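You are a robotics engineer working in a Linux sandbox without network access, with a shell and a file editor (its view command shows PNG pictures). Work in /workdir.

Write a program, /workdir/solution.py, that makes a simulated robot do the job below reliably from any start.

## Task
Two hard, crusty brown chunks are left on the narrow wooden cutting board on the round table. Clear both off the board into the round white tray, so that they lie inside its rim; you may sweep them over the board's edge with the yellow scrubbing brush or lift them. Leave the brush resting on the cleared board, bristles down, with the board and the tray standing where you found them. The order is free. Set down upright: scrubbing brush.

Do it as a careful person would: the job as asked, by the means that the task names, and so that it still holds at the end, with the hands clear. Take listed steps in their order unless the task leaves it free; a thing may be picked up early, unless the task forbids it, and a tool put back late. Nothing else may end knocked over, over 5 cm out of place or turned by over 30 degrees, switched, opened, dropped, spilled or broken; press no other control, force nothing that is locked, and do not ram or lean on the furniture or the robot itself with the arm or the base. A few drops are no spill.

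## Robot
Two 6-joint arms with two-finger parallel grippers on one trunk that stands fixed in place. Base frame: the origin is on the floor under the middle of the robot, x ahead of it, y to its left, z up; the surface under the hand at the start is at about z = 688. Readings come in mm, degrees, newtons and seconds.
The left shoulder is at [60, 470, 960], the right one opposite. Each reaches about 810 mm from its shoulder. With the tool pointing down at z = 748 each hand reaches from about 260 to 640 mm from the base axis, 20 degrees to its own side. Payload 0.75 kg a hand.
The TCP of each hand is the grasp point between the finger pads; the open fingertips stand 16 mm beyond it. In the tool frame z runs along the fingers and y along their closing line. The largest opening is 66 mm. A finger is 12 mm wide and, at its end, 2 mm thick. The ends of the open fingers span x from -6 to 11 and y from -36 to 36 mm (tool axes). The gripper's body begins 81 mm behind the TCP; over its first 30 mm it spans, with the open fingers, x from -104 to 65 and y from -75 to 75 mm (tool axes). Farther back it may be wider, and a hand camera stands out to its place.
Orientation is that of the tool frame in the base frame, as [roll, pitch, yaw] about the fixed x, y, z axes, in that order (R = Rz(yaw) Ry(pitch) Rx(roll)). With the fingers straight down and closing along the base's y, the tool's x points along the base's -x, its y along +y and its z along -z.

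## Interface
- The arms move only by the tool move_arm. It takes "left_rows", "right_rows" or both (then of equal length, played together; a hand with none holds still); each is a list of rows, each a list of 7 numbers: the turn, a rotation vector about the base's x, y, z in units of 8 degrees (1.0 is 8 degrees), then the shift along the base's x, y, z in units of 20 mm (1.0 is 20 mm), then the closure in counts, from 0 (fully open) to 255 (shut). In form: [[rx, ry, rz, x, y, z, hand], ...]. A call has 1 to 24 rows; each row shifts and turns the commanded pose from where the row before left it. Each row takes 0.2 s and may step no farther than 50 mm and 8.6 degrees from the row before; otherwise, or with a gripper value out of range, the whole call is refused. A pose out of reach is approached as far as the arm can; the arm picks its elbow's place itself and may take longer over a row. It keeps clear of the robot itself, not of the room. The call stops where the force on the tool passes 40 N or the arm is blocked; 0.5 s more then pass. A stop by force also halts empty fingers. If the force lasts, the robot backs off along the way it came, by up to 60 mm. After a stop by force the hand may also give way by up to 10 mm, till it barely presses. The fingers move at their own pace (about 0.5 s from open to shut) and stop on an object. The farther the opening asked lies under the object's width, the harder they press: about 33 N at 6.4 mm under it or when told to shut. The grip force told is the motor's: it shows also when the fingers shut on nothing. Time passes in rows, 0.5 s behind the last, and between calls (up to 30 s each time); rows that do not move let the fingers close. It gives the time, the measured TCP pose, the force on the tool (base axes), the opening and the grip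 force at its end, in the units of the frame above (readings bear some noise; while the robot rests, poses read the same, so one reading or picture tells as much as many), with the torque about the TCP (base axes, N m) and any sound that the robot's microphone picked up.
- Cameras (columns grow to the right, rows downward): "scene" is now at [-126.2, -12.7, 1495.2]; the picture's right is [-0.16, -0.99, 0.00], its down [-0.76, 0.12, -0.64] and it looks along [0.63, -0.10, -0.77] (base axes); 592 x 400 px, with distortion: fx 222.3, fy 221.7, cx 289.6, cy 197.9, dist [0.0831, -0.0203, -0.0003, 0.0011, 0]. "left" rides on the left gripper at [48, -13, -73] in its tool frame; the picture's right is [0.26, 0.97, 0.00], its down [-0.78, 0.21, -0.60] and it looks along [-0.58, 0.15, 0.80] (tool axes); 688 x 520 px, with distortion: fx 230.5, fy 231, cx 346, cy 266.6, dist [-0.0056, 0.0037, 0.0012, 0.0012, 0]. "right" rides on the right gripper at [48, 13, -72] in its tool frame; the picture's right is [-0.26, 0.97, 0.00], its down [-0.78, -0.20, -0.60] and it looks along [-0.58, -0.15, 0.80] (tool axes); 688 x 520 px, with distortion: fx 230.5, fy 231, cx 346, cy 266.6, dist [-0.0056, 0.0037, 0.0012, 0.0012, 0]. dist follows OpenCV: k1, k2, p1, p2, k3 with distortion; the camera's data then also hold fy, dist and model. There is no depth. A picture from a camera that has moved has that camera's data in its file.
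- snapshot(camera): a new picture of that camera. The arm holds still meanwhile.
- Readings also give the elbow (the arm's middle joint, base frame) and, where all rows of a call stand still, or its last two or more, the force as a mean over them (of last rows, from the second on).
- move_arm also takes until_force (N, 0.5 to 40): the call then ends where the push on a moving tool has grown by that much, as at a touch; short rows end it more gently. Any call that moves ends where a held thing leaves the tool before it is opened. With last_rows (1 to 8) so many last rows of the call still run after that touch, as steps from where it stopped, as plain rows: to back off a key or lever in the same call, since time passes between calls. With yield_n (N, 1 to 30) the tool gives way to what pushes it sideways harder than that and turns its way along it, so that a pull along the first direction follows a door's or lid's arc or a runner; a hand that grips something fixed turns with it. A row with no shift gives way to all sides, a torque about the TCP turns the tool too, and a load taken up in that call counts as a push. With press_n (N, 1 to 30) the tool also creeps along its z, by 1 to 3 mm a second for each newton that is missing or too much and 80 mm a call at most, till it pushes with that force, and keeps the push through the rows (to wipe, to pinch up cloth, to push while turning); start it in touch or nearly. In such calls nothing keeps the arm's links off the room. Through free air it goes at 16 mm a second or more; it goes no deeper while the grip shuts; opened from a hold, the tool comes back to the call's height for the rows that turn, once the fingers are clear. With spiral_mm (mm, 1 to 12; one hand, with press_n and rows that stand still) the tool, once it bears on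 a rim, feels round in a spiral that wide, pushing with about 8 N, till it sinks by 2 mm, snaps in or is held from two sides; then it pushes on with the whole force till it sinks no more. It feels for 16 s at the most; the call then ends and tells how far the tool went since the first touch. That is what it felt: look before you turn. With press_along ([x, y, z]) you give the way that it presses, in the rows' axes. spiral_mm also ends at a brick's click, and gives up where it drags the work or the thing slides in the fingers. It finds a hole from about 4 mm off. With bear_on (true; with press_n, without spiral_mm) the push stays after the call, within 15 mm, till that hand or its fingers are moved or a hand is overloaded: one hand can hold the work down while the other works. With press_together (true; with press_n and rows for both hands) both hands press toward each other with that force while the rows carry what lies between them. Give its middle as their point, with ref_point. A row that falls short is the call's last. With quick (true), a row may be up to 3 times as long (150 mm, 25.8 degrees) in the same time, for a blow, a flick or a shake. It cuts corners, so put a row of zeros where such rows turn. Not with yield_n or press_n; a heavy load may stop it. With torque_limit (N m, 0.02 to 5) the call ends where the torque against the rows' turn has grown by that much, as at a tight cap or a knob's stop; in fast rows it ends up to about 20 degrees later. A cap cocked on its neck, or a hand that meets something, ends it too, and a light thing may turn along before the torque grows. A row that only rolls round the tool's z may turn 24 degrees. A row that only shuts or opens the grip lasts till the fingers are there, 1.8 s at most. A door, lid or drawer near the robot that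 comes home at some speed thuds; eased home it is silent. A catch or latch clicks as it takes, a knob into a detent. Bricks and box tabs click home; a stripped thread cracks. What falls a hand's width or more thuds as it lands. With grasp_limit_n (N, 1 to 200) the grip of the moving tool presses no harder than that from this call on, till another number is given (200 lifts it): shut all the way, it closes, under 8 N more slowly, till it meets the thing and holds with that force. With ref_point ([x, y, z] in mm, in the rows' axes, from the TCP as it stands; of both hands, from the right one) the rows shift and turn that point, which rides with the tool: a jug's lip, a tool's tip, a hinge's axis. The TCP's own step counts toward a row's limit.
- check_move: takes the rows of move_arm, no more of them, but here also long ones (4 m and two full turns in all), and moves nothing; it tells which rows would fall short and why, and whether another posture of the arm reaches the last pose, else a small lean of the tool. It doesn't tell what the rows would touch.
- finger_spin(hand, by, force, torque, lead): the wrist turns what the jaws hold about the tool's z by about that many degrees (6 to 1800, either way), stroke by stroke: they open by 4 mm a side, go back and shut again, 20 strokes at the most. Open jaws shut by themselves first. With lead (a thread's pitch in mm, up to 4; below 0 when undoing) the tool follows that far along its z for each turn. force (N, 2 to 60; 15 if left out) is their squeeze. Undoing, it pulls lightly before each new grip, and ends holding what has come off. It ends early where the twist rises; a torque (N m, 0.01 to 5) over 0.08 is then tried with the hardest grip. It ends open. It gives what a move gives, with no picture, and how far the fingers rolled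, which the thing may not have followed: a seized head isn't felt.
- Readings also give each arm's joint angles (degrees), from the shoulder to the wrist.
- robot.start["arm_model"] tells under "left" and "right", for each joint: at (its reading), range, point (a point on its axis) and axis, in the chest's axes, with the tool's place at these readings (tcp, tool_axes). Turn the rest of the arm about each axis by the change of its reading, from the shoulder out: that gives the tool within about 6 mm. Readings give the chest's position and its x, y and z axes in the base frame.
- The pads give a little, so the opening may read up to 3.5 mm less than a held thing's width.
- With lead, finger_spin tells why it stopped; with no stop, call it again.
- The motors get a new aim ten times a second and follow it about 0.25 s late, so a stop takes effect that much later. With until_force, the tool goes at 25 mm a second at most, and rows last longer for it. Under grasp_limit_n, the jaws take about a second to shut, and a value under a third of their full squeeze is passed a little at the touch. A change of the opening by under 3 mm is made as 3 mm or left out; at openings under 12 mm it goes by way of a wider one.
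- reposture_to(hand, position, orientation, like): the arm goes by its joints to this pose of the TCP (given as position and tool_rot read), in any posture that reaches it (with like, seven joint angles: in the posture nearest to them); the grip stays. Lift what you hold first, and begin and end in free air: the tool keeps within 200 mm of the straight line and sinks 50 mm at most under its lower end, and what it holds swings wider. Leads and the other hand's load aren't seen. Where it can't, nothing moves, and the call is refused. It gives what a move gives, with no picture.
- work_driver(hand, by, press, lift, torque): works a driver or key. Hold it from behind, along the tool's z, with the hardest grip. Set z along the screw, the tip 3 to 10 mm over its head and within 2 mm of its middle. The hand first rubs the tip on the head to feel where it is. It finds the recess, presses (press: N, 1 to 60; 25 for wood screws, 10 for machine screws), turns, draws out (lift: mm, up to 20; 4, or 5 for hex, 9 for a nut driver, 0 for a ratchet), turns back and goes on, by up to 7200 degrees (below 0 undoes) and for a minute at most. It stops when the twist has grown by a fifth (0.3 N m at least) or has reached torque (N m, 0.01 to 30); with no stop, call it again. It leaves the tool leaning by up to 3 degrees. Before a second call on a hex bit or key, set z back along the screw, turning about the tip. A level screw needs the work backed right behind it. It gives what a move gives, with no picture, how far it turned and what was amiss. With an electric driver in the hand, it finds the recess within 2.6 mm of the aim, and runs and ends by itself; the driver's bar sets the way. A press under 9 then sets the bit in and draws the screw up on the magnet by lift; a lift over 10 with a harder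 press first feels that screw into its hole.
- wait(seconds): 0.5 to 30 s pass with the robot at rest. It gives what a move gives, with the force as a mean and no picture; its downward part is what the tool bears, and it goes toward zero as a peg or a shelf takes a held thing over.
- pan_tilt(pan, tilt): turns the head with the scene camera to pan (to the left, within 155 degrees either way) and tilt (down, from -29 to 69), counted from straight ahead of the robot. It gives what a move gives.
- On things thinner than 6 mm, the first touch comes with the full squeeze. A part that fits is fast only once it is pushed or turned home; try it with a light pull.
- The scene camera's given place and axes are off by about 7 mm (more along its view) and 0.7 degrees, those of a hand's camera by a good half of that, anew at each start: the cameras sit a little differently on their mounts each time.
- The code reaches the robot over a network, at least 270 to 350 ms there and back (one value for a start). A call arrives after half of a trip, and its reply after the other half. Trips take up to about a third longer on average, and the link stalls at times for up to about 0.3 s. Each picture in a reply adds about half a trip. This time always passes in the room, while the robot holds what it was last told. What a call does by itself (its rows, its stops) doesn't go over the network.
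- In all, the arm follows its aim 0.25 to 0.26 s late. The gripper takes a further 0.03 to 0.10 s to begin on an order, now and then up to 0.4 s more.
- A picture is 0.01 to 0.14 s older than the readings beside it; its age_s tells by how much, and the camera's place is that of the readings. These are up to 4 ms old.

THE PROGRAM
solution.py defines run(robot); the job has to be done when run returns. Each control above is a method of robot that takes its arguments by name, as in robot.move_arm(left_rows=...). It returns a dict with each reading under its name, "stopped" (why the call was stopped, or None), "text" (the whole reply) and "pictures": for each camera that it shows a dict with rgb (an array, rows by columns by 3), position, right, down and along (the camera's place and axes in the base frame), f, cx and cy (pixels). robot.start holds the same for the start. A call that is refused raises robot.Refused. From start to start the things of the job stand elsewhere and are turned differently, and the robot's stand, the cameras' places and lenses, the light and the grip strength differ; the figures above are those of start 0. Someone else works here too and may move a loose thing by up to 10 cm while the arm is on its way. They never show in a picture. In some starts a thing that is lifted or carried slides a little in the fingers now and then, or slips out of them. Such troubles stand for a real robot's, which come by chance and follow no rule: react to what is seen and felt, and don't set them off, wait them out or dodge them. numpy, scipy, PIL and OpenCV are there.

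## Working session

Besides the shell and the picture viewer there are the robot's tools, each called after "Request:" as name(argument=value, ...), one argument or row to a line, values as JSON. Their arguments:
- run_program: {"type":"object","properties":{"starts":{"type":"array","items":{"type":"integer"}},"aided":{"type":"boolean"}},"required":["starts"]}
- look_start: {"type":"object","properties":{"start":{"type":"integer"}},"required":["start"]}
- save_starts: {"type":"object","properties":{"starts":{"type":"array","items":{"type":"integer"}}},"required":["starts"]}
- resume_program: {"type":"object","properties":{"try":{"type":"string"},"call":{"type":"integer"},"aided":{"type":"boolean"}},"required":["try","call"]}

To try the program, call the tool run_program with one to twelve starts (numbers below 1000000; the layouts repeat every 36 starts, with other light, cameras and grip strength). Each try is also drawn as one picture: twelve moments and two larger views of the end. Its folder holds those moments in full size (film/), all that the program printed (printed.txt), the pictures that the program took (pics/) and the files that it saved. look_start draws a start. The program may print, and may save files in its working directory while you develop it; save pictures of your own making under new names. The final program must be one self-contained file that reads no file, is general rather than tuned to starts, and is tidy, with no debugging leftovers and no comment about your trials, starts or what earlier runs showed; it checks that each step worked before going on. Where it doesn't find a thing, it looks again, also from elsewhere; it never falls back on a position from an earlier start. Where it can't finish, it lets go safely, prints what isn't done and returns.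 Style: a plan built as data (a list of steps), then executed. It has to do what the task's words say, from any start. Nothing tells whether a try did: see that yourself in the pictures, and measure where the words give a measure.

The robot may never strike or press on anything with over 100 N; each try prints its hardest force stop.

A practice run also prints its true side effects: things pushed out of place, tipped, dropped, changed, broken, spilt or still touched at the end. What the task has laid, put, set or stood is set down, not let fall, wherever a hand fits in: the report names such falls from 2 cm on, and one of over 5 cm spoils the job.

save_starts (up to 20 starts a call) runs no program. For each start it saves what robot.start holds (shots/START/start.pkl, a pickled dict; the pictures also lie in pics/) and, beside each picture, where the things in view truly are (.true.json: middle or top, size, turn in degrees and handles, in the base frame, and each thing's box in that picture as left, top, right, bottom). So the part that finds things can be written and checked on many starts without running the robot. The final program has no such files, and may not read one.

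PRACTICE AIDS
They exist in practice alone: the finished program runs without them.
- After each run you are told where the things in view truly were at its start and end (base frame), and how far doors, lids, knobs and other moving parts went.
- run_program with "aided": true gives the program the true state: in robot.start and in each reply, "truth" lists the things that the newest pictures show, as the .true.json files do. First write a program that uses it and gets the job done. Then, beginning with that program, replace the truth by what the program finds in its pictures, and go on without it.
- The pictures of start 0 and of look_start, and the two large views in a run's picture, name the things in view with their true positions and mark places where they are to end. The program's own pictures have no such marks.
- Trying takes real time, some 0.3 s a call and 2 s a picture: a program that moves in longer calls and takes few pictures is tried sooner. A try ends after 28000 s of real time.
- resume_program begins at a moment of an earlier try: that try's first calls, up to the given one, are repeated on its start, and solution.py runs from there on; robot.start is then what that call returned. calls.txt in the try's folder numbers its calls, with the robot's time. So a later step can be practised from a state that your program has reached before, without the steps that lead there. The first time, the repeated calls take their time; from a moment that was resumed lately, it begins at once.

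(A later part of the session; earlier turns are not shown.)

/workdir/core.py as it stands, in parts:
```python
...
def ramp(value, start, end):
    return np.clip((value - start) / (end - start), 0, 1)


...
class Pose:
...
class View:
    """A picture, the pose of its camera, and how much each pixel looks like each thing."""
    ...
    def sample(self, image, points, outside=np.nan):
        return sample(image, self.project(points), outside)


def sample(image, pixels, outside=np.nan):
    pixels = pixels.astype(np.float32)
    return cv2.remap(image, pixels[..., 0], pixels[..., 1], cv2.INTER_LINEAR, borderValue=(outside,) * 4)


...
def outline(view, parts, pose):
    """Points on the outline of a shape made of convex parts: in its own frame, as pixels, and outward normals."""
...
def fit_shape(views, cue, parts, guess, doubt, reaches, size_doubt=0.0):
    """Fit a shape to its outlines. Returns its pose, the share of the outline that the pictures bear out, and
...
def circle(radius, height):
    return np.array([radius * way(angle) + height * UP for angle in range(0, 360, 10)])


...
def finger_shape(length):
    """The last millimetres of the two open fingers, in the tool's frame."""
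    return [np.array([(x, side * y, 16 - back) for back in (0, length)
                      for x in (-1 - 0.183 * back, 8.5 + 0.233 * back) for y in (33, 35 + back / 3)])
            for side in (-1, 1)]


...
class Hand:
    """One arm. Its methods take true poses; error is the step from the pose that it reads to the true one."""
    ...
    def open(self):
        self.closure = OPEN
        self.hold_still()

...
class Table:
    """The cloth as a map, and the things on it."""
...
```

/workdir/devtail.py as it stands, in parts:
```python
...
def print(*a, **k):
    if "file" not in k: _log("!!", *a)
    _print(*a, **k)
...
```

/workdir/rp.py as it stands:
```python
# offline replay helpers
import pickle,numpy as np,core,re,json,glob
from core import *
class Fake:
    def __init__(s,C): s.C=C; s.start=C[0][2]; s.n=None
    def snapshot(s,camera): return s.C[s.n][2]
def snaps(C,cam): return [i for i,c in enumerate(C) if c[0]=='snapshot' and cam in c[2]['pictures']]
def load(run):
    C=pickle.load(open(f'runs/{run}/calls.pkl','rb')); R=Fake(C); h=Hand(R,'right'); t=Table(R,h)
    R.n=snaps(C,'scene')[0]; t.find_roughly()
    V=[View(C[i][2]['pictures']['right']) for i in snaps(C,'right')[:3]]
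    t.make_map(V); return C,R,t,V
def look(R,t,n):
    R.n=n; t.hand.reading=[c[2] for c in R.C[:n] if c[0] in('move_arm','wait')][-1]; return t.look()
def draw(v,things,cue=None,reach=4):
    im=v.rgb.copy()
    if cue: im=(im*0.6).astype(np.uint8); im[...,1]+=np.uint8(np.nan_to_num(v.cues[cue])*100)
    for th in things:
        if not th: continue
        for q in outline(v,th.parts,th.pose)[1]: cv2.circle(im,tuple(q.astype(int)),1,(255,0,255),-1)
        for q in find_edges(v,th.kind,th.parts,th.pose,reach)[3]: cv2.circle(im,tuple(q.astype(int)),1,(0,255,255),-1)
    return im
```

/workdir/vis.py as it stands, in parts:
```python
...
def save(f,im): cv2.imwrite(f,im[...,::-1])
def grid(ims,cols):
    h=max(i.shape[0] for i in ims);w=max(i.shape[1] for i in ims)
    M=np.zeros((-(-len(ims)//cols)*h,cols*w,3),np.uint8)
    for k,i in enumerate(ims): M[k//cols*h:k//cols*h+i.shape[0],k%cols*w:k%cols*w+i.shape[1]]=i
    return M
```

View /workdir/runs/014_start7/film.png

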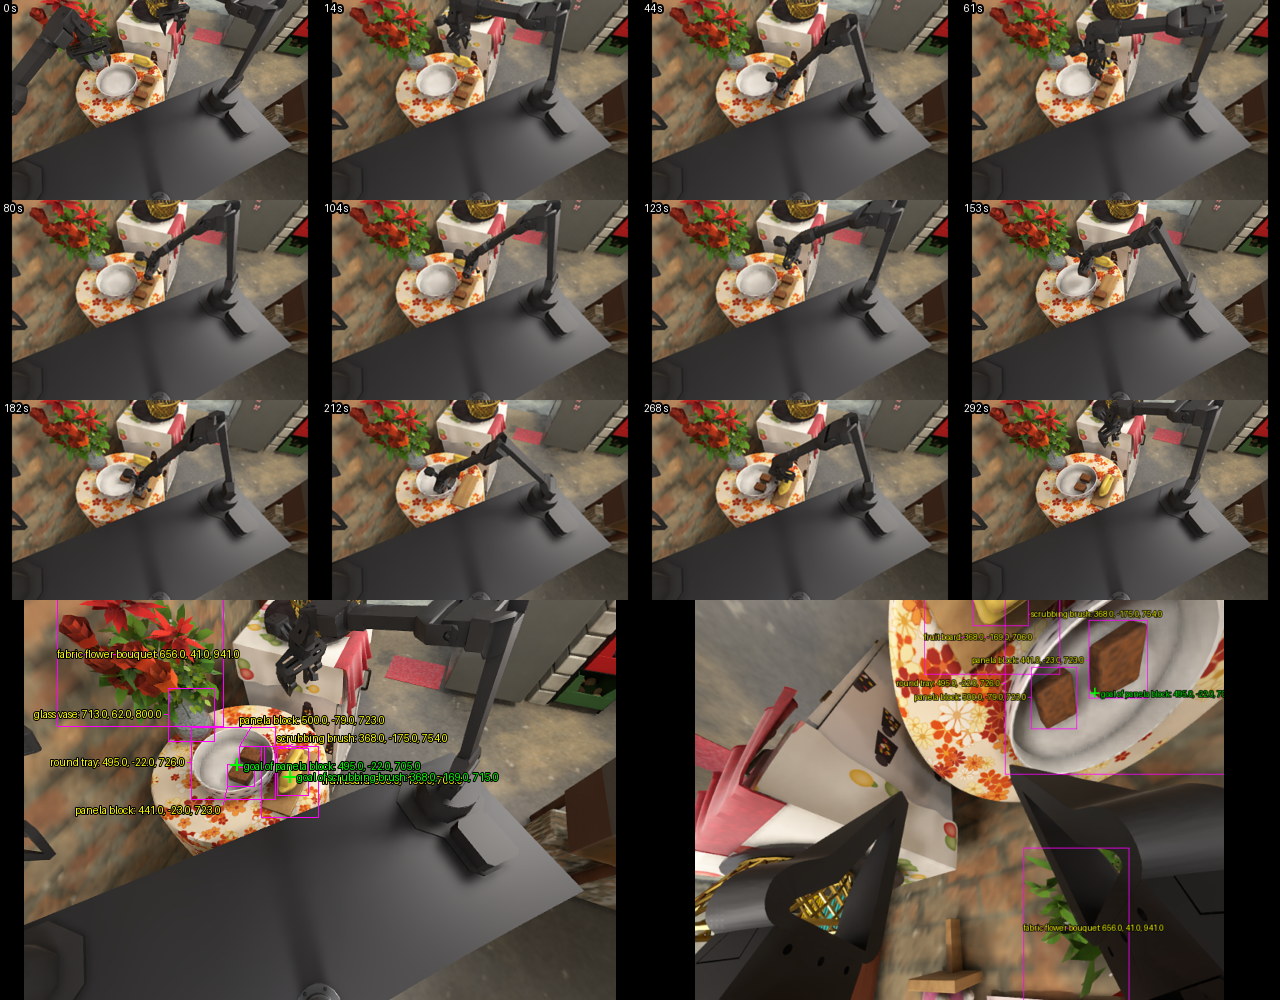

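```bash
cd /workdir && cut -c1-200 runs/014_start7/dev.txt | grep -B8 -A12 "!! Trouble" | head -70; grep -hE "^      (chunk|brush)|grip " runs/014_start{0,2,25,7}/dev.txt | cut -c1-150; cat runs/014_start7/printed.txt
```

```text
   play#27 2 t44.9 true[ 324.5 -124.6  733.4] lag[-4.3 -4.2  2.5] Fz7.0 gap66.0/0.0  off [-0.  0.  0. -1. -1.  0.]
   play#28 2 t46.2 true[ 325.7 -122.8  731.6] lag[-4.  -3.6  2.8] Fz6.2 gap66.0/0.1  off [ 0. -0. -0.  0.  1.  0.]
   look err [ 0.4  2.  -3.   3.6 -4.9 -3. ] n 70
   refit chunk(70, 50, 35) p[ 324.8 -123.9  704.3] yaw 45.6 tilt 2 s 0.99 [ 0.   0.  -0.3  0.4 -0.4  0. ]
   play#30 3 t49.9 true[ 328.  -121.8  731.1] lag[-3.2 -2.1  2.6] Fz4.0 gap48.5/4.5  
   play#31 3 t51.3 true[ 328.2 -121.4  731.1] lag[-3.  -1.7  2.6] Fz4.0 gap47.5/9.0  
== carry chunk(70, 50, 35) p[ 324.8 -123.9  704.3] yaw 45.6 tilt 2 s 0.97
   play#32 5 t54.5 true[ 330.5 -117.8  799.2] lag[0. 0. 0.] Fz0.9 gap22.1/0.1 stopped in row 5 (right hand): the held thing left the tool; the commanded pose is now the measured one 
!! Trouble: the right arm was stopped (stopped in row 5 (right hand): the held thing left the tool; the commanded pose is now the measured one)
== let_go 
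   play#33 3 t56.4 true[ 330.7 -116.9  799.4] lag[0.2 0.9 0.2] Fz-0.5 gap66.0/0.0  
   play#34 5 t58.2 true[ 330.2 -116.2  844.3] lag[ -3.3  -2.5 -13.8] Fz-10.3 gap66.0/0.0  off [ 0. -0.  1. -0.  1. -0.]
   play#35 3 t59.6 true[ 330.6 -115.7  845.5] lag[ -2.9  -2.  -12.6] Fz-9.6 gap66.0/0.0  
== survey 
   play#36 5 t61.4 true[ 297.3 -134.3  968. ] lag[  3.1   0.5 -11.9] Fz-7.9 gap66.0/0.0  off [ 1. -0. -1.  6.  3.  3.]
   look err [ 1.5  3.5 -0.6 -4.1 -1.7  1. ] n 465
   play#38 5 t64.6 true[ 378.3 -174.  1020.6] lag[-0.7  4.1  1.4] Fz-8.2 gap66.0/0.0  off [ 1. -1.  1. -4.  4. 16.]
   look err [ 2.   3.2 -0.1 -4.2  0.1 -0.6] n 577
   play#40 6 t68.1 true[ 482.1 -253.4  963.3] lag[0.  4.3 8.1] Fz5.7 gap66.0/0.1  off [ 1. -2. -0. -0. -1. 19.]
   look err [ 2.5  2.3 -0.9 -2.2  1.2 -4. ] n 369
   found
--
   play#56 2 t92.5 true[ 407.4 -209.   740.2] lag[-3.2  1.   3.8] Fz6.7 gap66.0/0.2  off [-0.  0. -0. -2. -1. -2.]
   play#57 2 t93.8 true[ 409.3 -208.1  734.3] lag[-3.7  0.7  2.9] Fz6.6 gap66.0/0.0  off [ 0. -0. -0. -0. -0. -1.]
   look err [ 1.6  2.1 -2.7  2.2 -1.5 -3.5] n 114
   refit chunk(70, 50, 35) p[ 410.  -208.1  707.7] yaw 45.8 tilt 0 s 0.71 [ 0.   0.  -0.2  0.2 -0.4  0. ]
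   play#59 3 t97.9 true[ 410.8 -207.1  734.2] lag[-3.1  1.7  3.3] Fz5.2 gap48.2/4.9  
   play#60 3 t99.3 true[ 411.1 -207.1  734.2] lag[-2.8  1.7  3.3] Fz5.6 gap47.5/8.2  
== carry chunk(70, 50, 35) p[ 410.  -208.1  707.7] yaw 45.8 tilt 0 s 0.96
   play#61 5 t102.3 true[ 415.8 -205.6  796.9] lag[0. 0. 0.] Fz0.4 gap27.1/0.1 stopped in row 5 (right hand): the held thing left the tool; the commanded pose is now the measured one 
!! Trouble: the right arm was stopped (stopped in row 5 (right hand): the held thing left the tool; the commanded pose is now the measured one)
== let_go 
   play#62 3 t103.9 true[ 415.8 -205.5  796.9] lag[0.  0.1 0. ] Fz-0.1 gap66.0/0.1  
   play#63 5 t105.7 true[ 415.8 -204.6  846.6] lag[ -4.2  -2.1 -11.9] Fz-9.5 gap66.0/0.1  off [ 0. -0.  0.  0.  1.  2.]
   play#64 3 t107.2 true[ 416.3 -204.5  847.2] lag[ -3.7  -2.  -11.3] Fz-9.2 gap66.0/0.1  
== survey 
   play#65 7 t109.4 true[ 300.  -136.4  977.4] lag[ 4.5 -1.7 -2.6] Fz-6.0 gap66.0/0.0  off [ 1. -2. -0.  9.  1. 13.]
   look err [ 1.5  3.5 -0.5 -4.1 -1.8  0.5] n 462
   play#67 5 t112.7 true[ 377.9 -173.5 1002.2] lag[0.1 2.1 0.4] Fz-6.6 gap66.0/0.1  off [-0.  0.  0. -4.  4. -2.]
   look err [ 2.   3.2 -0.2 -3.7  0.2 -0.3] n 530
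   play#69 6 t116.2 true[ 483.3 -254.   958.3] lag[1.7 1.4 1.9] Fz4.7 gap66.0/0.1  off [ 1. -1. -0.  1. -1. 14.]
   look err [ 2.5  2.3 -0.9 -2.4  1.3 -4. ] n 362
   found
      brush(163, 63, 84) p[ 548.2 -141.8  698.1] yaw 26.0 tilt 0 s 0.95
      chunk(70, 50, 35) p[ 374.8 -106.8  711.1] yaw 44.7 tilt 0 s 0.98
      chunk(70, 50, 35) p[289.4 -21.8 710.6] yaw 44.6 tilt 2 s 0.97 []
== choose_grip chunk(70, 50, 35) p[ 374.8 -106.8  711.1] yaw 44.7 tilt 0 s 0.98
   grip [ 0.  0. 27.] [ 0.34  0.   -0.94] tilt 20 goal [468.  26. 707.] 54 slack 194 50
== choose_grip chunk(70, 50, 35) p[289.4 -21.8 710.6] yaw 44.6 tilt 2 s 0.97
   grip [ 0.  0. 27.] [ 0.42  0.   -0.91] tilt 25 goal [403.  73. 704.] 54 slack 177 46
      brush(163, 63, 84) p[ 548.3 -141.9  698.1] yaw 26.1 tilt 0 s 0.95
      chunk(70, 50, 35) p[401.7  79.1 697.2] yaw 59.2 tilt 13 s 0.90
      chunk(70, 50, 35) p[467.3  25.1 703.7] yaw 60.8 tilt 15 s 0.89 []
== choose_grip brush(163, 63, 84) p[ 548.3 -141.9  698.1] yaw 26.1 tilt 0 s 0.95
   grip [-3.  0. 70.] [ 0.24  0.   -0.97] tilt 14 goal [331. -65. 711.] -45 slack 67 107
      brush(163, 63, 84) p[335.7 -67.4 711.1] yaw -43.5 tilt 0 s 0.95
      chunk(70, 50, 35) p[403.2  78.4 697.2] yaw 57.2 tilt 9 s 0.90
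      chunk(70, 50, 35) p[466.9  25.9 703.1] yaw 60.6 tilt 15 s 0.90 []
      brush(163, 63, 84) p[ 563.8 -120.6  697.9] yaw -53.1 tilt 0 s 0.92
      chunk(70, 50, 35) p[368.2 -99.2 710.9] yaw 43.9 tilt 0 s 0.99
      chunk(70, 50, 35) p[284.5 -13.4 710.9] yaw 44.5 tilt 0 s 0.97 []
== choose_grip chunk(70, 50, 35) p[368.2 -99.2 710.9] yaw 43.9 tilt 0 s 0.99
   grip [ 0.  0. 27.] [ 0.34  0.   -0.94] tilt 20 goal [463.  34. 707.] 55 slack 194 50
== choose_grip chunk(70, 50, 35) p[284.5 -13.4 710.9] yaw 44.5 tilt 0 s 0.97
   grip [ 0.  0. 27.] [ 0.42  0.   -0.91] tilt 25 goal [397.  80. 704.] 55 slack 178 48
      brush(163, 63, 84) p[ 563.4 -119.6  697.9] yaw -53.7 tilt 0 s 0.92
      chunk(70, 50, 35) p[390.6  88.8 697.1] yaw 60.3 tilt 12 s 0.89
      chunk(70, 50, 35) p[462.6  39.5 696. ] yaw 58.8 tilt 12 s 0.81 []
== choose_grip brush(163, 63, 84) p[ 563.4 -119.6  697.9] yaw -53.7 tilt 0 s 0.92
   grip [-3.  0. 70.] [ 0.24  0.25 -0.94] tilt 20 goal [326. -57. 711.] -45 slack 42 150
      brush(163, 63, 84) p[328.4 -53.9 710.9] yaw -45.0 tilt 0 s 0.91
      chunk(70, 50, 35) p[392.6  87.9 697.8] yaw 57.0 tilt 7 s 0.89
      chunk(70, 50, 35) p[461.   34.3 702.8] yaw 60.9 tilt 16 s 0.84 []
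      brush(163, 63, 84) p[ 545.6 -129.6  701. ] yaw -134.3 tilt 0 s 0.99
      chunk(70, 50, 35) p[ 339.4 -139.1  714. ] yaw 44.8 tilt 0 s 0.98
      chunk(70, 50, 35) p[254.7 -54.3 714. ] yaw 45.8 tilt 0 s 0.98 []
== choose_grip chunk(70, 50, 35) p[ 339.4 -139.1  714. ] yaw 44.8 tilt 0 s 0.98
   grip [ 0.  0. 27.] [ 0.34  0.   -0.94] tilt 20 goal [433.  -6. 710.] 55 slack 237 94
== choose_grip chunk(70, 50, 35) p[254.7 -54.3 714. ] yaw 45.8 tilt 0 s 0.98
   grip [ 0.  0. 27.] [ 0.26  0.   -0.97] tilt 15 goal [367.  40. 713.] 55 slack 194 97
      brush(163, 63, 84) p[ 545.9 -129.8  701. ] yaw -134.4 tilt 0 s 0.99
      chunk(70, 50, 35) p[433.   -7.1 705.8] yaw 58.9 tilt 15 s 0.93
      chunk(70, 50, 35) p[363.2  42.4 699.7] yaw 59.6 tilt 9 s 0.90 []
== choose_grip brush(163, 63, 84) p[ 545.9 -129.8  701. ] yaw -134.4 tilt 0 s 0.99
   grip [-3.  0. 70.] [-0.24  0.   -0.97] tilt 14 goal [296. -97. 714.] 135 slack 54 149
      brush(163, 63, 84) p[295.4 -99.  714. ] yaw 137.1 tilt 0 s 0.98
      chunk(70, 50, 35) p[363.1  42.3 699.8] yaw 60.0 tilt 10 s 0.91
      chunk(70, 50, 35) p[432.7  -7.5 706.4] yaw 59.0 tilt 15 s 0.89 []
      brush(163, 63, 84) p[ 579.1 -233.6  694.7] yaw -133.6 tilt 0 s 0.96
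      chunk(70, 50, 35) p[ 323.7 -123.2  704.3] yaw 45.6 tilt 2 s 0.97
      chunk(70, 50, 35) p[ 409.7 -207.6  707.7] yaw 45.5 tilt 0 s 0.97 []
== choose_grip chunk(70, 50, 35) p[ 323.7 -123.2  704.3] yaw 45.6 tilt 2 s 0.97
   grip [ 0.  0. 27.] [ 0.34  0.   -0.94] tilt 20 goal [434. -20. 704.] 46 slack 229 103
      brush(163, 63, 84) p[ 579.4 -233.7  694.7] yaw -133.7 tilt 0 s 0.95
      chunk(70, 50, 35) p[ 409.4 -207.8  707.7] yaw 45.4 tilt 0 s 0.96
      chunk(70, 50, 35) p[ 329.1 -117.7  707.7] yaw 47.2 tilt 0 s 0.95 []
== choose_grip chunk(70, 50, 35) p[ 409.4 -207.8  707.7] yaw 45.4 tilt 0 s 0.96
   grip [ 0.  0. 27.] [ 0.34  0.   -0.94] tilt 20 goal [493. -75. 704.] 46 slack 235 104
      brush(163, 63, 84) p[ 579.3 -233.7  694.7] yaw -133.8 tilt 0 s 0.95
      chunk(70, 50, 35) p[ 416.7 -203.3  707.7] yaw 43.8 tilt 0 s 0.99
      chunk(70, 50, 35) p[ 330.3 -117.9  707.7] yaw 47.3 tilt 0 s 0.97 []
== choose_grip chunk(70, 50, 35) p[ 416.7 -203.3  707.7] yaw 43.8 tilt 0 s 0.99
   grip [ 0.  0. 27.] [ 0.34  0.   -0.94] tilt 20 goal [493. -76. 704.] 46 slack 227 104
== choose_grip chunk(70, 50, 35) p[ 330.3 -117.9  707.7] yaw 47.3 tilt 0 s 0.97
   grip [ 0.  0. 27.] [ 0.34  0.   -0.94] tilt 20 goal [435. -20. 704.] 46 slack 227 104
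      brush(163, 63, 84) p[ 579.4 -233.4  694.7] yaw -133.7 tilt 0 s 0.95
      chunk(70, 50, 35) p[494.8 -74.2 697.9] yaw 49.6 tilt 13 s 0.94
      chunk(70, 50, 35) p[435.5 -13.2 692.7] yaw 50.1 tilt 13 s 0.88 []
== choose_grip brush(163, 63, 84) p[ 579.4 -233.4  694.7] yaw -133.7 tilt 0 s 0.95
   grip [-3.  0. 70.] [-0.24  0.   -0.97] tilt 14 goal [ 367. -166.  708.] 136 slack 79 170
      brush(163, 63, 84) p[ 367.5 -171.9  707.7] yaw 134.8 tilt 0 s 0.92
      chunk(70, 50, 35) p[495.7 -72.7 695.8] yaw 49.0 tilt 11 s 0.94
      chunk(70, 50, 35) p[436.1 -14.  692.9] yaw 49.9 tilt 11 s 0.89 []
Trouble: the right arm was stopped (stopped in row 5 (right hand): the held thing left the tool; the commanded pose is now the measured one)
Trouble: the right arm was stopped (stopped in row 5 (right hand): the held thing left the tool; the commanded pose is now the measured one)
Done: both chunks lie in the tray and the brush stands on the board.
```

Request:
run_program(
  starts=[1,3,4,5,8,11,12,13,15,18,20,21],
)

```text
start 1: the program ran to its end; ended at 254 s after 157 calls; force stops 0; side effects: none; picture: runs/015_start1/film.png
truly, at the start (base frame, mm): panela block middle [375.0, -106.0, 730.0], turned -135.0 degrees; coffee tray top [460.0, 84.0, 705.0], turned -135.0 degrees; panela block middle [290.0, -21.0, 730.0], turned -135.0 degrees; scrubbing brush middle [553.0, -116.0, 741.0], turned 41.0 degrees; fruit board middle [332.0, -64.0, 706.0], turned -45.0 degrees; fabric flower bouquet middle [621.0, 147.0, 941.0], turned -134.0 degrees; round tray middle [460.0, 84.0, 726.0], turned -135.0 degrees; glass vase middle [677.0, 168.0, 800.0], turned -135.0 degrees
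truly, at the end (base frame, mm): panela block middle [469.0, 28.0, 723.0], turned -125.0 degrees; coffee tray top [460.0, 84.0, 705.0], turned -135.0 degrees; panela block middle [405.0, 74.0, 723.0], turned -127.0 degrees; scrubbing brush middle [340.0, -61.0, 754.0], turned -44.0 degrees; fruit board middle [337.0, -62.0, 706.0], turned -47.0 degrees; round tray middle [460.0, 84.0, 726.0], turned -135.0 degrees; fabric flower bouquet middle [621.0, 147.0, 941.0], turned -134.0 degrees; wicker basket middle [820.0, -410.0, 931.0], turned -135.0 degrees; glass vase middle [677.0, 168.0, 800.0], turned -135.0 degrees
Trouble: the right arm was stopped (stopped in row 5 (right hand): the held thing left the tool; the commanded pose is now the measured one)
Done: both chunks lie in the tray and the brush stands on the board.

start 3: the program ran to its end; ended at 255 s after 158 calls; force stops 0; side effects: none; picture: runs/015_start3/film.png
truly, at the start (base frame, mm): panela block middle [410.0, -141.0, 730.0], turned -135.0 degrees; coffee tray top [495.0, 48.0, 705.0], turned -135.0 degrees; panela block middle [325.0, -56.0, 730.0], turned -135.0 degrees; scrubbing brush middle [592.0, -163.0, 741.0], turned -122.0 degrees; fruit board middle [368.0, -99.0, 706.0], turned -45.0 degrees; fabric flower bouquet middle [656.0, 112.0, 941.0], turned -134.0 degrees; round tray middle [495.0, 48.0, 726.0], turned -135.0 degrees; glass vase middle [713.0, 132.0, 800.0], turned -135.0 degrees
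truly, at the end (base frame, mm): panela block middle [500.0, -10.0, 723.0], turned -132.0 degrees; coffee tray top [495.0, 48.0, 705.0], turned -135.0 degrees; panela block middle [454.0, 54.0, 723.0], turned -132.0 degrees; scrubbing brush middle [358.0, -85.0, 754.0], turned 137.0 degrees; fruit board middle [368.0, -98.0, 706.0], turned -45.0 degrees; round tray middle [495.0, 48.0, 726.0], turned -135.0 degrees; fabric flower bouquet middle [656.0, 112.0, 941.0], turned -134.0 degrees; wicker basket middle [856.0, -445.0, 931.0], turned -135.0 degrees; glass vase middle [713.0, 132.0, 800.0], turned -135.0 degrees
Trouble: the right arm was stopped (stopped in row 5 (right hand): the held thing left the tool; the commanded pose is now the measured one)
Done: both chunks lie in the tray and the brush stands on the board.

start 4: the program ran to its end; ended at 234 s after 147 calls; force stops 0; side effects: none; picture: runs/015_start4/film.png
truly, at the start (base frame, mm): panela block middle [446.0, -177.0, 730.0], turned -135.0 degrees; coffee tray top [531.0, 13.0, 705.0], turned -135.0 degrees; panela block middle [361.0, -92.0, 730.0], turned -135.0 degrees; scrubbing brush middle [620.0, -192.0, 741.0], turned 42.0 degrees; fruit board middle [403.0, -134.0, 706.0], turned -45.0 degrees; round tray middle [531.0, 13.0, 726.0], turned -135.0 degrees; fabric flower bouquet middle [692.0, 77.0, 941.0], turned -134.0 degrees
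truly, at the end (base frame, mm): panela block middle [533.0, -46.0, 723.0], turned -133.0 degrees; coffee tray top [531.0, 13.0, 705.0], turned -135.0 degrees; panela block middle [471.0, 15.0, 723.0], turned -132.0 degrees; scrubbing brush middle [412.0, -133.0, 754.0], turned -45.0 degrees; fruit board middle [403.0, -134.0, 706.0], turned -45.0 degrees; round tray middle [531.0, 13.0, 726.0], turned -135.0 degrees; fabric flower bouquet middle [692.0, 77.0, 941.0], turned -134.0 degrees; glass vase middle [748.0, 97.0, 800.0], turned -135.0 degrees; wicker basket middle [891.0, -481.0, 931.0], turned -135.0 degrees
Trouble: the brush is no longer where it was
Done: both chunks lie in the tray and the brush stands on the board.

start 5: the program ran to its end; ended at 210 s after 130 calls; force stops 0; side effects: none; picture: runs/015_start5/film.png
truly, at the start (base frame, mm): panela block middle [410.0, -141.0, 730.0], turned -135.0 degrees; coffee tray top [495.0, 48.0, 705.0], turned -135.0 degrees; panela block middle [325.0, -56.0, 730.0], turned -135.0 degrees; scrubbing brush middle [586.0, -153.0, 741.0], turned 39.0 degrees; fruit board middle [368.0, -99.0, 706.0], turned -45.0 degrees; fabric flower bouquet middle [656.0, 112.0, 941.0], turned -134.0 degrees; round tray middle [495.0, 48.0, 726.0], turned -135.0 degrees
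truly, at the end (base frame, mm): panela block middle [501.0, -7.0, 723.0], turned -130.0 degrees; coffee tray top [495.0, 48.0, 705.0], turned -135.0 degrees; panela block middle [438.0, 45.0, 723.0], turned -130.0 degrees; scrubbing brush middle [372.0, -104.0, 754.0], turned -45.0 degrees; fruit board middle [368.0, -99.0, 706.0], turned -45.0 degrees; round tray middle [495.0, 48.0, 726.0], turned -135.0 degrees; fabric flower bouquet middle [656.0, 112.0, 941.0], turned -134.0 degrees; glass vase middle [713.0, 132.0, 800.0], turned -135.0 degrees; wicker basket middle [856.0, -445.0, 931.0], turned -135.0 degrees
Done: both chunks lie in the tray and the brush stands on the board.

start 8: the program ran to its end; ended at 213 s after 135 calls; force stops 0; side effects: none; picture: runs/015_start8/film.png
truly, at the start (base frame, mm): panela block middle [446.0, -177.0, 730.0], turned -135.0 degrees; coffee tray top [531.0, 13.0, 705.0], turned -135.0 degrees; panela block middle [361.0, -92.0, 730.0], turned -135.0 degrees; scrubbing brush middle [616.0, -193.0, 741.0], turned 51.0 degrees; fruit board middle [403.0, -134.0, 706.0], turned -45.0 degrees; fabric flower bouquet middle [692.0, 77.0, 941.0], turned -134.0 degrees; round tray middle [531.0, 13.0, 726.0], turned -135.0 degrees
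truly, at the end (base frame, mm): panela block middle [533.0, -46.0, 723.0], turned -134.0 degrees; coffee tray top [531.0, 13.0, 705.0], turned -135.0 degrees; panela block middle [475.0, 12.0, 723.0], turned -134.0 degrees; scrubbing brush middle [413.0, -135.0, 754.0], turned -44.0 degrees; fruit board middle [403.0, -134.0, 706.0], turned -45.0 degrees; round tray middle [531.0, 13.0, 726.0], turned -135.0 degrees; fabric flower bouquet middle [691.0, 77.0, 941.0], turned -134.0 degrees; glass vase middle [748.0, 97.0, 800.0], turned -135.0 degrees; wicker basket middle [891.0, -481.0, 931.0], turned -135.0 degrees
Done: both chunks lie in the tray and the brush stands on the board.

start 11: the program ran to its end; ended at 212 s after 132 calls; force stops 0; side effects: none; picture: runs/015_start11/film.png
truly, at the start (base frame, mm): panela block middle [410.0, -212.0, 730.0], turned -135.0 degrees; coffee tray top [495.0, -22.0, 705.0], turned -135.0 degrees; panela block middle [325.0, -127.0, 730.0], turned -135.0 degrees; scrubbing brush middle [618.0, -203.0, 741.0], turned -135.0 degrees; fruit board middle [368.0, -170.0, 706.0], turned -45.0 degrees; fabric flower bouquet middle [656.0, 41.0, 941.0], turned -134.0 degrees; round tray middle [495.0, -22.0, 726.0], turned -135.0 degrees
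truly, at the end (base frame, mm): panela block middle [498.0, -80.0, 723.0], turned -134.0 degrees; coffee tray top [495.0, -22.0, 705.0], turned -135.0 degrees; panela block middle [438.0, -23.0, 723.0], turned -135.0 degrees; scrubbing brush middle [370.0, -170.0, 754.0], turned 136.0 degrees; fruit board middle [368.0, -169.0, 706.0], turned -45.0 degrees; round tray middle [495.0, -22.0, 726.0], turned -135.0 degrees; fabric flower bouquet middle [656.0, 41.0, 941.0], turned -134.0 degrees; glass vase middle [713.0, 61.0, 800.0], turned -135.0 degrees
Done: both chunks lie in the tray and the brush stands on the board.

start 12: the program ran to its end; ended at 309 s after 195 calls; force stops 0; side effects: none; picture: runs/015_start12/film.png
truly, at the start (base frame, mm): panela block middle [446.0, -177.0, 730.0], turned -135.0 degrees; coffee tray top [531.0, 13.0, 705.0], turned -135.0 degrees; panela block middle [361.0, -92.0, 730.0], turned -135.0 degrees; scrubbing brush middle [620.0, -189.0, 741.0], turned -122.0 degrees; fruit board middle [403.0, -134.0, 706.0], turned -45.0 degrees; round tray middle [531.0, 13.0, 726.0], turned -135.0 degrees; fabric flower bouquet middle [692.0, 77.0, 941.0], turned -134.0 degrees
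truly, at the end (base frame, mm): panela block middle [525.0, -48.0, 723.0], turned -131.0 degrees; coffee tray top [531.0, 13.0, 705.0], turned -135.0 degrees; panela block middle [475.0, 13.0, 723.0], turned -135.0 degrees; scrubbing brush middle [421.0, -126.0, 754.0], turned 136.0 degrees; fruit board middle [403.0, -134.0, 706.0], turned -45.0 degrees; round tray middle [531.0, 13.0, 726.0], turned -135.0 degrees; fabric flower bouquet middle [691.0, 77.0, 941.0], turned -134.0 degrees; glass vase middle [748.0, 97.0, 800.0], turned -135.0 degrees; wicker basket middle [891.0, -481.0, 931.0], turned -135.0 degrees
Trouble: the chunk is no longer where it was
Trouble: the chunk is not in the grip
Trouble: the brush is no longer where it was
Done: both chunks lie in the tray and the brush stands on the board.

start 13: the program ran to its end; ended at 249 s after 152 calls; force stops 0; side effects: none; picture: runs/015_start13/film.png
truly, at the start (base frame, mm): panela block middle [410.0, -141.0, 730.0], turned -135.0 degrees; coffee tray top [495.0, 48.0, 705.0], turned -135.0 degrees; panela block middle [325.0, -56.0, 730.0], turned -135.0 degrees; scrubbing brush middle [573.0, -176.0, 741.0], turned 26.0 degrees; fruit board middle [368.0, -99.0, 706.0], turned -45.0 degrees; round tray middle [495.0, 48.0, 726.0], turned -135.0 degrees; fabric flower bouquet middle [656.0, 112.0, 941.0], turned -134.0 degrees; glass vase middle [713.0, 132.0, 800.0], turned -135.0 degrees
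truly, at the end (base frame, mm): panela block middle [503.0, -8.0, 723.0], turned -129.0 degrees; coffee tray top [495.0, 49.0, 705.0], turned -135.0 degrees; panela block middle [444.0, 41.0, 723.0], turned -131.0 degrees; scrubbing brush middle [371.0, -100.0, 754.0], turned -44.0 degrees; fruit board middle [368.0, -99.0, 706.0], turned -45.0 degrees; round tray middle [495.0, 49.0, 726.0], turned -135.0 degrees; fabric flower bouquet middle [656.0, 112.0, 941.0], turned -134.0 degrees; wicker basket middle [856.0, -445.0, 931.0], turned -135.0 degrees; glass vase middle [713.0, 132.0, 800.0], turned -135.0 degrees
Trouble: the right arm was stopped (stopped in row 5 (right hand): the held thing left the tool; the commanded pose is now the measured one)
Done: both chunks lie in the tray and the brush stands on the board.

start 15: the program ran to its end; ended at 395 s after 266 calls; force stops 0; side effects: none; picture: runs/015_start15/film.png
truly, at the start (base frame, mm): panela block middle [340.0, -141.0, 730.0], turned -135.0 degrees; coffee tray top [425.0, 48.0, 705.0], turned -135.0 degrees; panela block middle [255.0, -56.0, 730.0], turned -135.0 degrees; scrubbing brush middle [521.0, -159.0, 741.0], turned -135.0 degrees; fruit board middle [297.0, -99.0, 706.0], turned -45.0 degrees; fabric flower bouquet middle [585.0, 112.0, 941.0], turned -134.0 degrees; round tray middle [425.0, 48.0, 726.0], turned -135.0 degrees; glass vase middle [642.0, 132.0, 800.0], turned -135.0 degrees
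truly, at the end (base frame, mm): panela block middle [340.0, -141.0, 730.0], turned -135.0 degrees; coffee tray top [425.0, 48.0, 705.0], turned -135.0 degrees; panela block middle [255.0, -56.0, 730.0], turned -135.0 degrees; scrubbing brush middle [521.0, -159.0, 741.0], turned -135.0 degrees; fruit board middle [297.0, -99.0, 706.0], turned -45.0 degrees; round tray middle [425.0, 48.0, 726.0], turned -135.0 degrees; fabric flower bouquet middle [585.0, 112.0, 941.0], turned -134.0 degrees; wicker basket middle [785.0, -445.0, 931.0], turned -135.0 degrees; glass vase middle [642.0, 132.0, 800.0], turned -135.0 degrees
Trouble: the fingertips do not show clearly
Trouble: the fingertips do not show clearly
Trouble: the fingertips do not show clearly
Trouble: the fingertips do not show clearly
Trouble: the fingertips do not show clearly
Trouble: the fingertips do not show clearly
Trouble: the fingertips do not show clearly
Trouble: the fingertips do not show clearly
Trouble: the fingertips do not show clearly
Trouble: the fingertips do not show clearly
Trouble: the fingertips do not show clearly
Trouble: the fingertips do not show clearly
Trouble: the fingertips do not show clearly
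Trouble: the fingertips do not show clearly
Trouble: the fingertips do not show clearly
Trouble: the fingertips do not show clearly
Trouble: the fingertips do not show clearly
Trouble: the fingertips do not show clearly
Trouble: the fingertips do not show clearly
Trouble: the fingertips do not show clearly
Trouble: the fingertips do not show clearly
Trouble: the fingertips do not show clearly
Trouble: the fingertips do not show clearly
Trouble: the fingertips do not show clearly
Not done: the things have not been found

start 18: the program ran to its end; ended at 210 s after 130 calls; force stops 0; side effects: none; picture: runs/015_start18/film.png
truly, at the start (base frame, mm): panela block middle [340.0, -141.0, 730.0], turned -135.0 degrees; coffee tray top [425.0, 48.0, 705.0], turned -135.0 degrees; panela block middle [255.0, -56.0, 730.0], turned -135.0 degrees; scrubbing brush middle [547.0, -132.0, 741.0], turned -135.0 degrees; fruit board middle [297.0, -99.0, 706.0], turned -45.0 degrees; fabric flower bouquet middle [585.0, 112.0, 941.0], turned -134.0 degrees; round tray middle [425.0, 48.0, 726.0], turned -135.0 degrees; glass vase middle [642.0, 132.0, 800.0], turned -135.0 degrees
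truly, at the end (base frame, mm): panela block middle [434.0, -7.0, 723.0], turned -124.0 degrees; coffee tray top [423.0, 48.0, 705.0], turned -135.0 degrees; panela block middle [367.0, 39.0, 723.0], turned -124.0 degrees; scrubbing brush middle [303.0, -103.0, 754.0], turned 136.0 degrees; fruit board middle [297.0, -99.0, 706.0], turned -45.0 degrees; round tray middle [423.0, 48.0, 726.0], turned -135.0 degrees; fabric flower bouquet middle [585.0, 112.0, 941.0], turned -134.0 degrees; glass vase middle [642.0, 132.0, 800.0], turned -135.0 degrees; wicker basket middle [785.0, -445.0, 931.0], turned -135.0 degrees
Done: both chunks lie in the tray and the brush stands on the board.

start 20: the program ran to its end; ended at 259 s after 166 calls; force stops 0; side effects: none; picture: runs/015_start20/film.png
truly, at the start (base frame, mm): panela block middle [375.0, -106.0, 730.0], turned -135.0 degrees; coffee tray top [460.0, 84.0, 705.0], turned -135.0 degrees; panela block middle [290.0, -21.0, 730.0], turned -135.0 degrees; scrubbing brush middle [582.0, -96.0, 741.0], turned -135.0 degrees; fruit board middle [332.0, -64.0, 706.0], turned -45.0 degrees; fabric flower bouquet middle [621.0, 147.0, 941.0], turned -134.0 degrees; round tray middle [460.0, 84.0, 726.0], turned -135.0 degrees
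truly, at the end (base frame, mm): panela block middle [469.0, 27.0, 723.0], turned -125.0 degrees; coffee tray top [460.0, 84.0, 705.0], turned -135.0 degrees; panela block middle [404.0, 77.0, 723.0], turned -126.0 degrees; scrubbing brush middle [335.0, -64.0, 754.0], turned 135.0 degrees; fruit board middle [333.0, -63.0, 706.0], turned -45.0 degrees; round tray middle [460.0, 84.0, 726.0], turned -135.0 degrees; fabric flower bouquet middle [621.0, 147.0, 941.0], turned -134.0 degrees; wicker basket middle [820.0, -410.0, 931.0], turned -135.0 degrees; glass vase middle [677.0, 168.0, 800.0], turned -135.0 degrees
Trouble: the fingertips do not show clearly
Trouble: the fingertips do not show clearly
Trouble: the fingertips do not show clearly
Done: both chunks lie in the tray and the brush stands on the board.

start 21: the program ran to its end; ended at 205 s after 130 calls; force stops 0; side effects: none; picture: runs/015_start21/film.png
truly, at the start (base frame, mm): panela block middle [446.0, -177.0, 730.0], turned -135.0 degrees; coffee tray top [531.0, 13.0, 705.0], turned -135.0 degrees; panela block middle [361.0, -92.0, 730.0], turned -135.0 degrees; scrubbing brush middle [653.0, -167.0, 741.0], turned -135.0 degrees; fruit board middle [403.0, -134.0, 706.0], turned -45.0 degrees; fabric flower bouquet middle [692.0, 77.0, 941.0], turned -134.0 degrees; round tray middle [531.0, 13.0, 726.0], turned -135.0 degrees
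truly, at the end (base frame, mm): panela block middle [532.0, -40.0, 723.0], turned -133.0 degrees; coffee tray top [531.0, 13.0, 705.0], turned -135.0 degrees; panela block middle [475.0, 11.0, 723.0], turned -135.0 degrees; scrubbing brush middle [400.0, -139.0, 754.0], turned 133.0 degrees; fruit board middle [403.0, -134.0, 706.0], turned -45.0 degrees; round tray middle [531.0, 13.0, 726.0], turned -135.0 degrees; fabric flower bouquet middle [692.0, 77.0, 941.0], turned -134.0 degrees; wicker basket middle [891.0, -481.0, 931.0], turned -135.0 degrees; glass vase middle [748.0, 97.0, 800.0], turned -135.0 degrees
Done: both chunks lie in the tray and the brush stands on the board.
```

```bash
cd /workdir && cat > tf.py <<'E'
from rp import *
import sys,vis
def mount_debug(run,k=0):
    C=pickle.load(open(f'runs/{run}/calls.pkl','rb')); R=Fake(C); h=Hand(R,'right'); t=Table(R,h)
    V=[View(C[i][2]['pictures']['right']) for i in snaps(C,'right')[3*k:3*k+3]]
    view=copy.copy(V[0]); view.pose=t.given_mount
    light=np.max([e.smooth.max(axis=2) for e in V],axis=0)
    dark=np.median(view.sample(light,np.array([[p.mean(axis=0) for p in finger_shape(80)]])))
    view.cues={'finger':ramp(light,1.9*dark+12,1.2*dark+4)}
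    tool,sup,_=fit_shape([view],'finger',finger_shape(30),Pose(np.zeros(3),np.eye(3)),(0.4,0.4,0.4,9,9,9),(35,25,14,8,4,4))
    print(run,dark,round(sup,2),tool.p.round(1))
    a=np.dstack([np.uint8(np.clip(light,0,255))]*3).copy(); b=np.dstack([np.uint8(view.cues['finger']*255)]*3).copy()
    for im in (a,b):
        for q in outline(view,finger_shape(30),tool)[1]: cv2.circle(im,tuple(q.astype(int)),1,(255,0,255),-1)
        for q in outline(view,finger_shape(30),Pose(np.zeros(3),np.eye(3)))[1]: cv2.circle(im,tuple(q.astype(int)),1,(0,255,0),-1)
    return [v.rgb for v in V]+[a,b]
if __name__=='__main__':
    ims=mount_debug('015_start15'); ims2=mount_debug('015_start20')
    vis.save('v/a.png',cv2.resize(vis.grid(ims+ims2[3:4],3),None,fx=0.8,fy=0.8,interpolation=cv2.INTER_AREA))
    for r in sorted(glob.glob('runs/01[45]*')): mount_debug(r[5:])
E
python3 tf.py
```

```text
015_start15 110.42857 0.47 [ 1.9 -0.4 -0.4]
015_start20 108.91826 0.43 [0.4 0.1 2.2]
014_start0 44.630028 0.63 [-2.6  1.   2.5]
014_start2 44.579456 0.65 [-1.5  4.1 -6.5]
014_start25 59.772293 0.63 [-2.9 -1.7  5.2]
014_start7 36.91546 0.64 [-6.9 -3.2  0.2]
015_start1 47.473415 0.64 [-0.2  5.2 -5.9]
015_start11 47.203438 0.63 [-1.1  0.9 -2.1]
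015_start12 45.278763 0.64 [-6.1 -2.3  2.1]
015_start13 41.629868 0.63 [ 5.6 -1.3 -4.9]
015_start15 110.42857 0.47 [ 1.9 -0.4 -0.4]
015_start18 50.798454 0.62 [ 1.9 -3.8 -1.8]
015_start20 108.91826 0.43 [0.4 0.1 2.2]
015_start21 47.26592 0.61 [ 1.2 -3.3 -2.7]
015_start3 51.69027 0.63 [-2.8  2.  -1. ]
015_start4 50.37706 0.64 [-2.2 -2.  -5.8]
015_start5 48.408237 0.62 [ 2.9 -4.6 -2.2]
015_start8 89.69368 0.62 [-1.9 -1.7  4.2]
```

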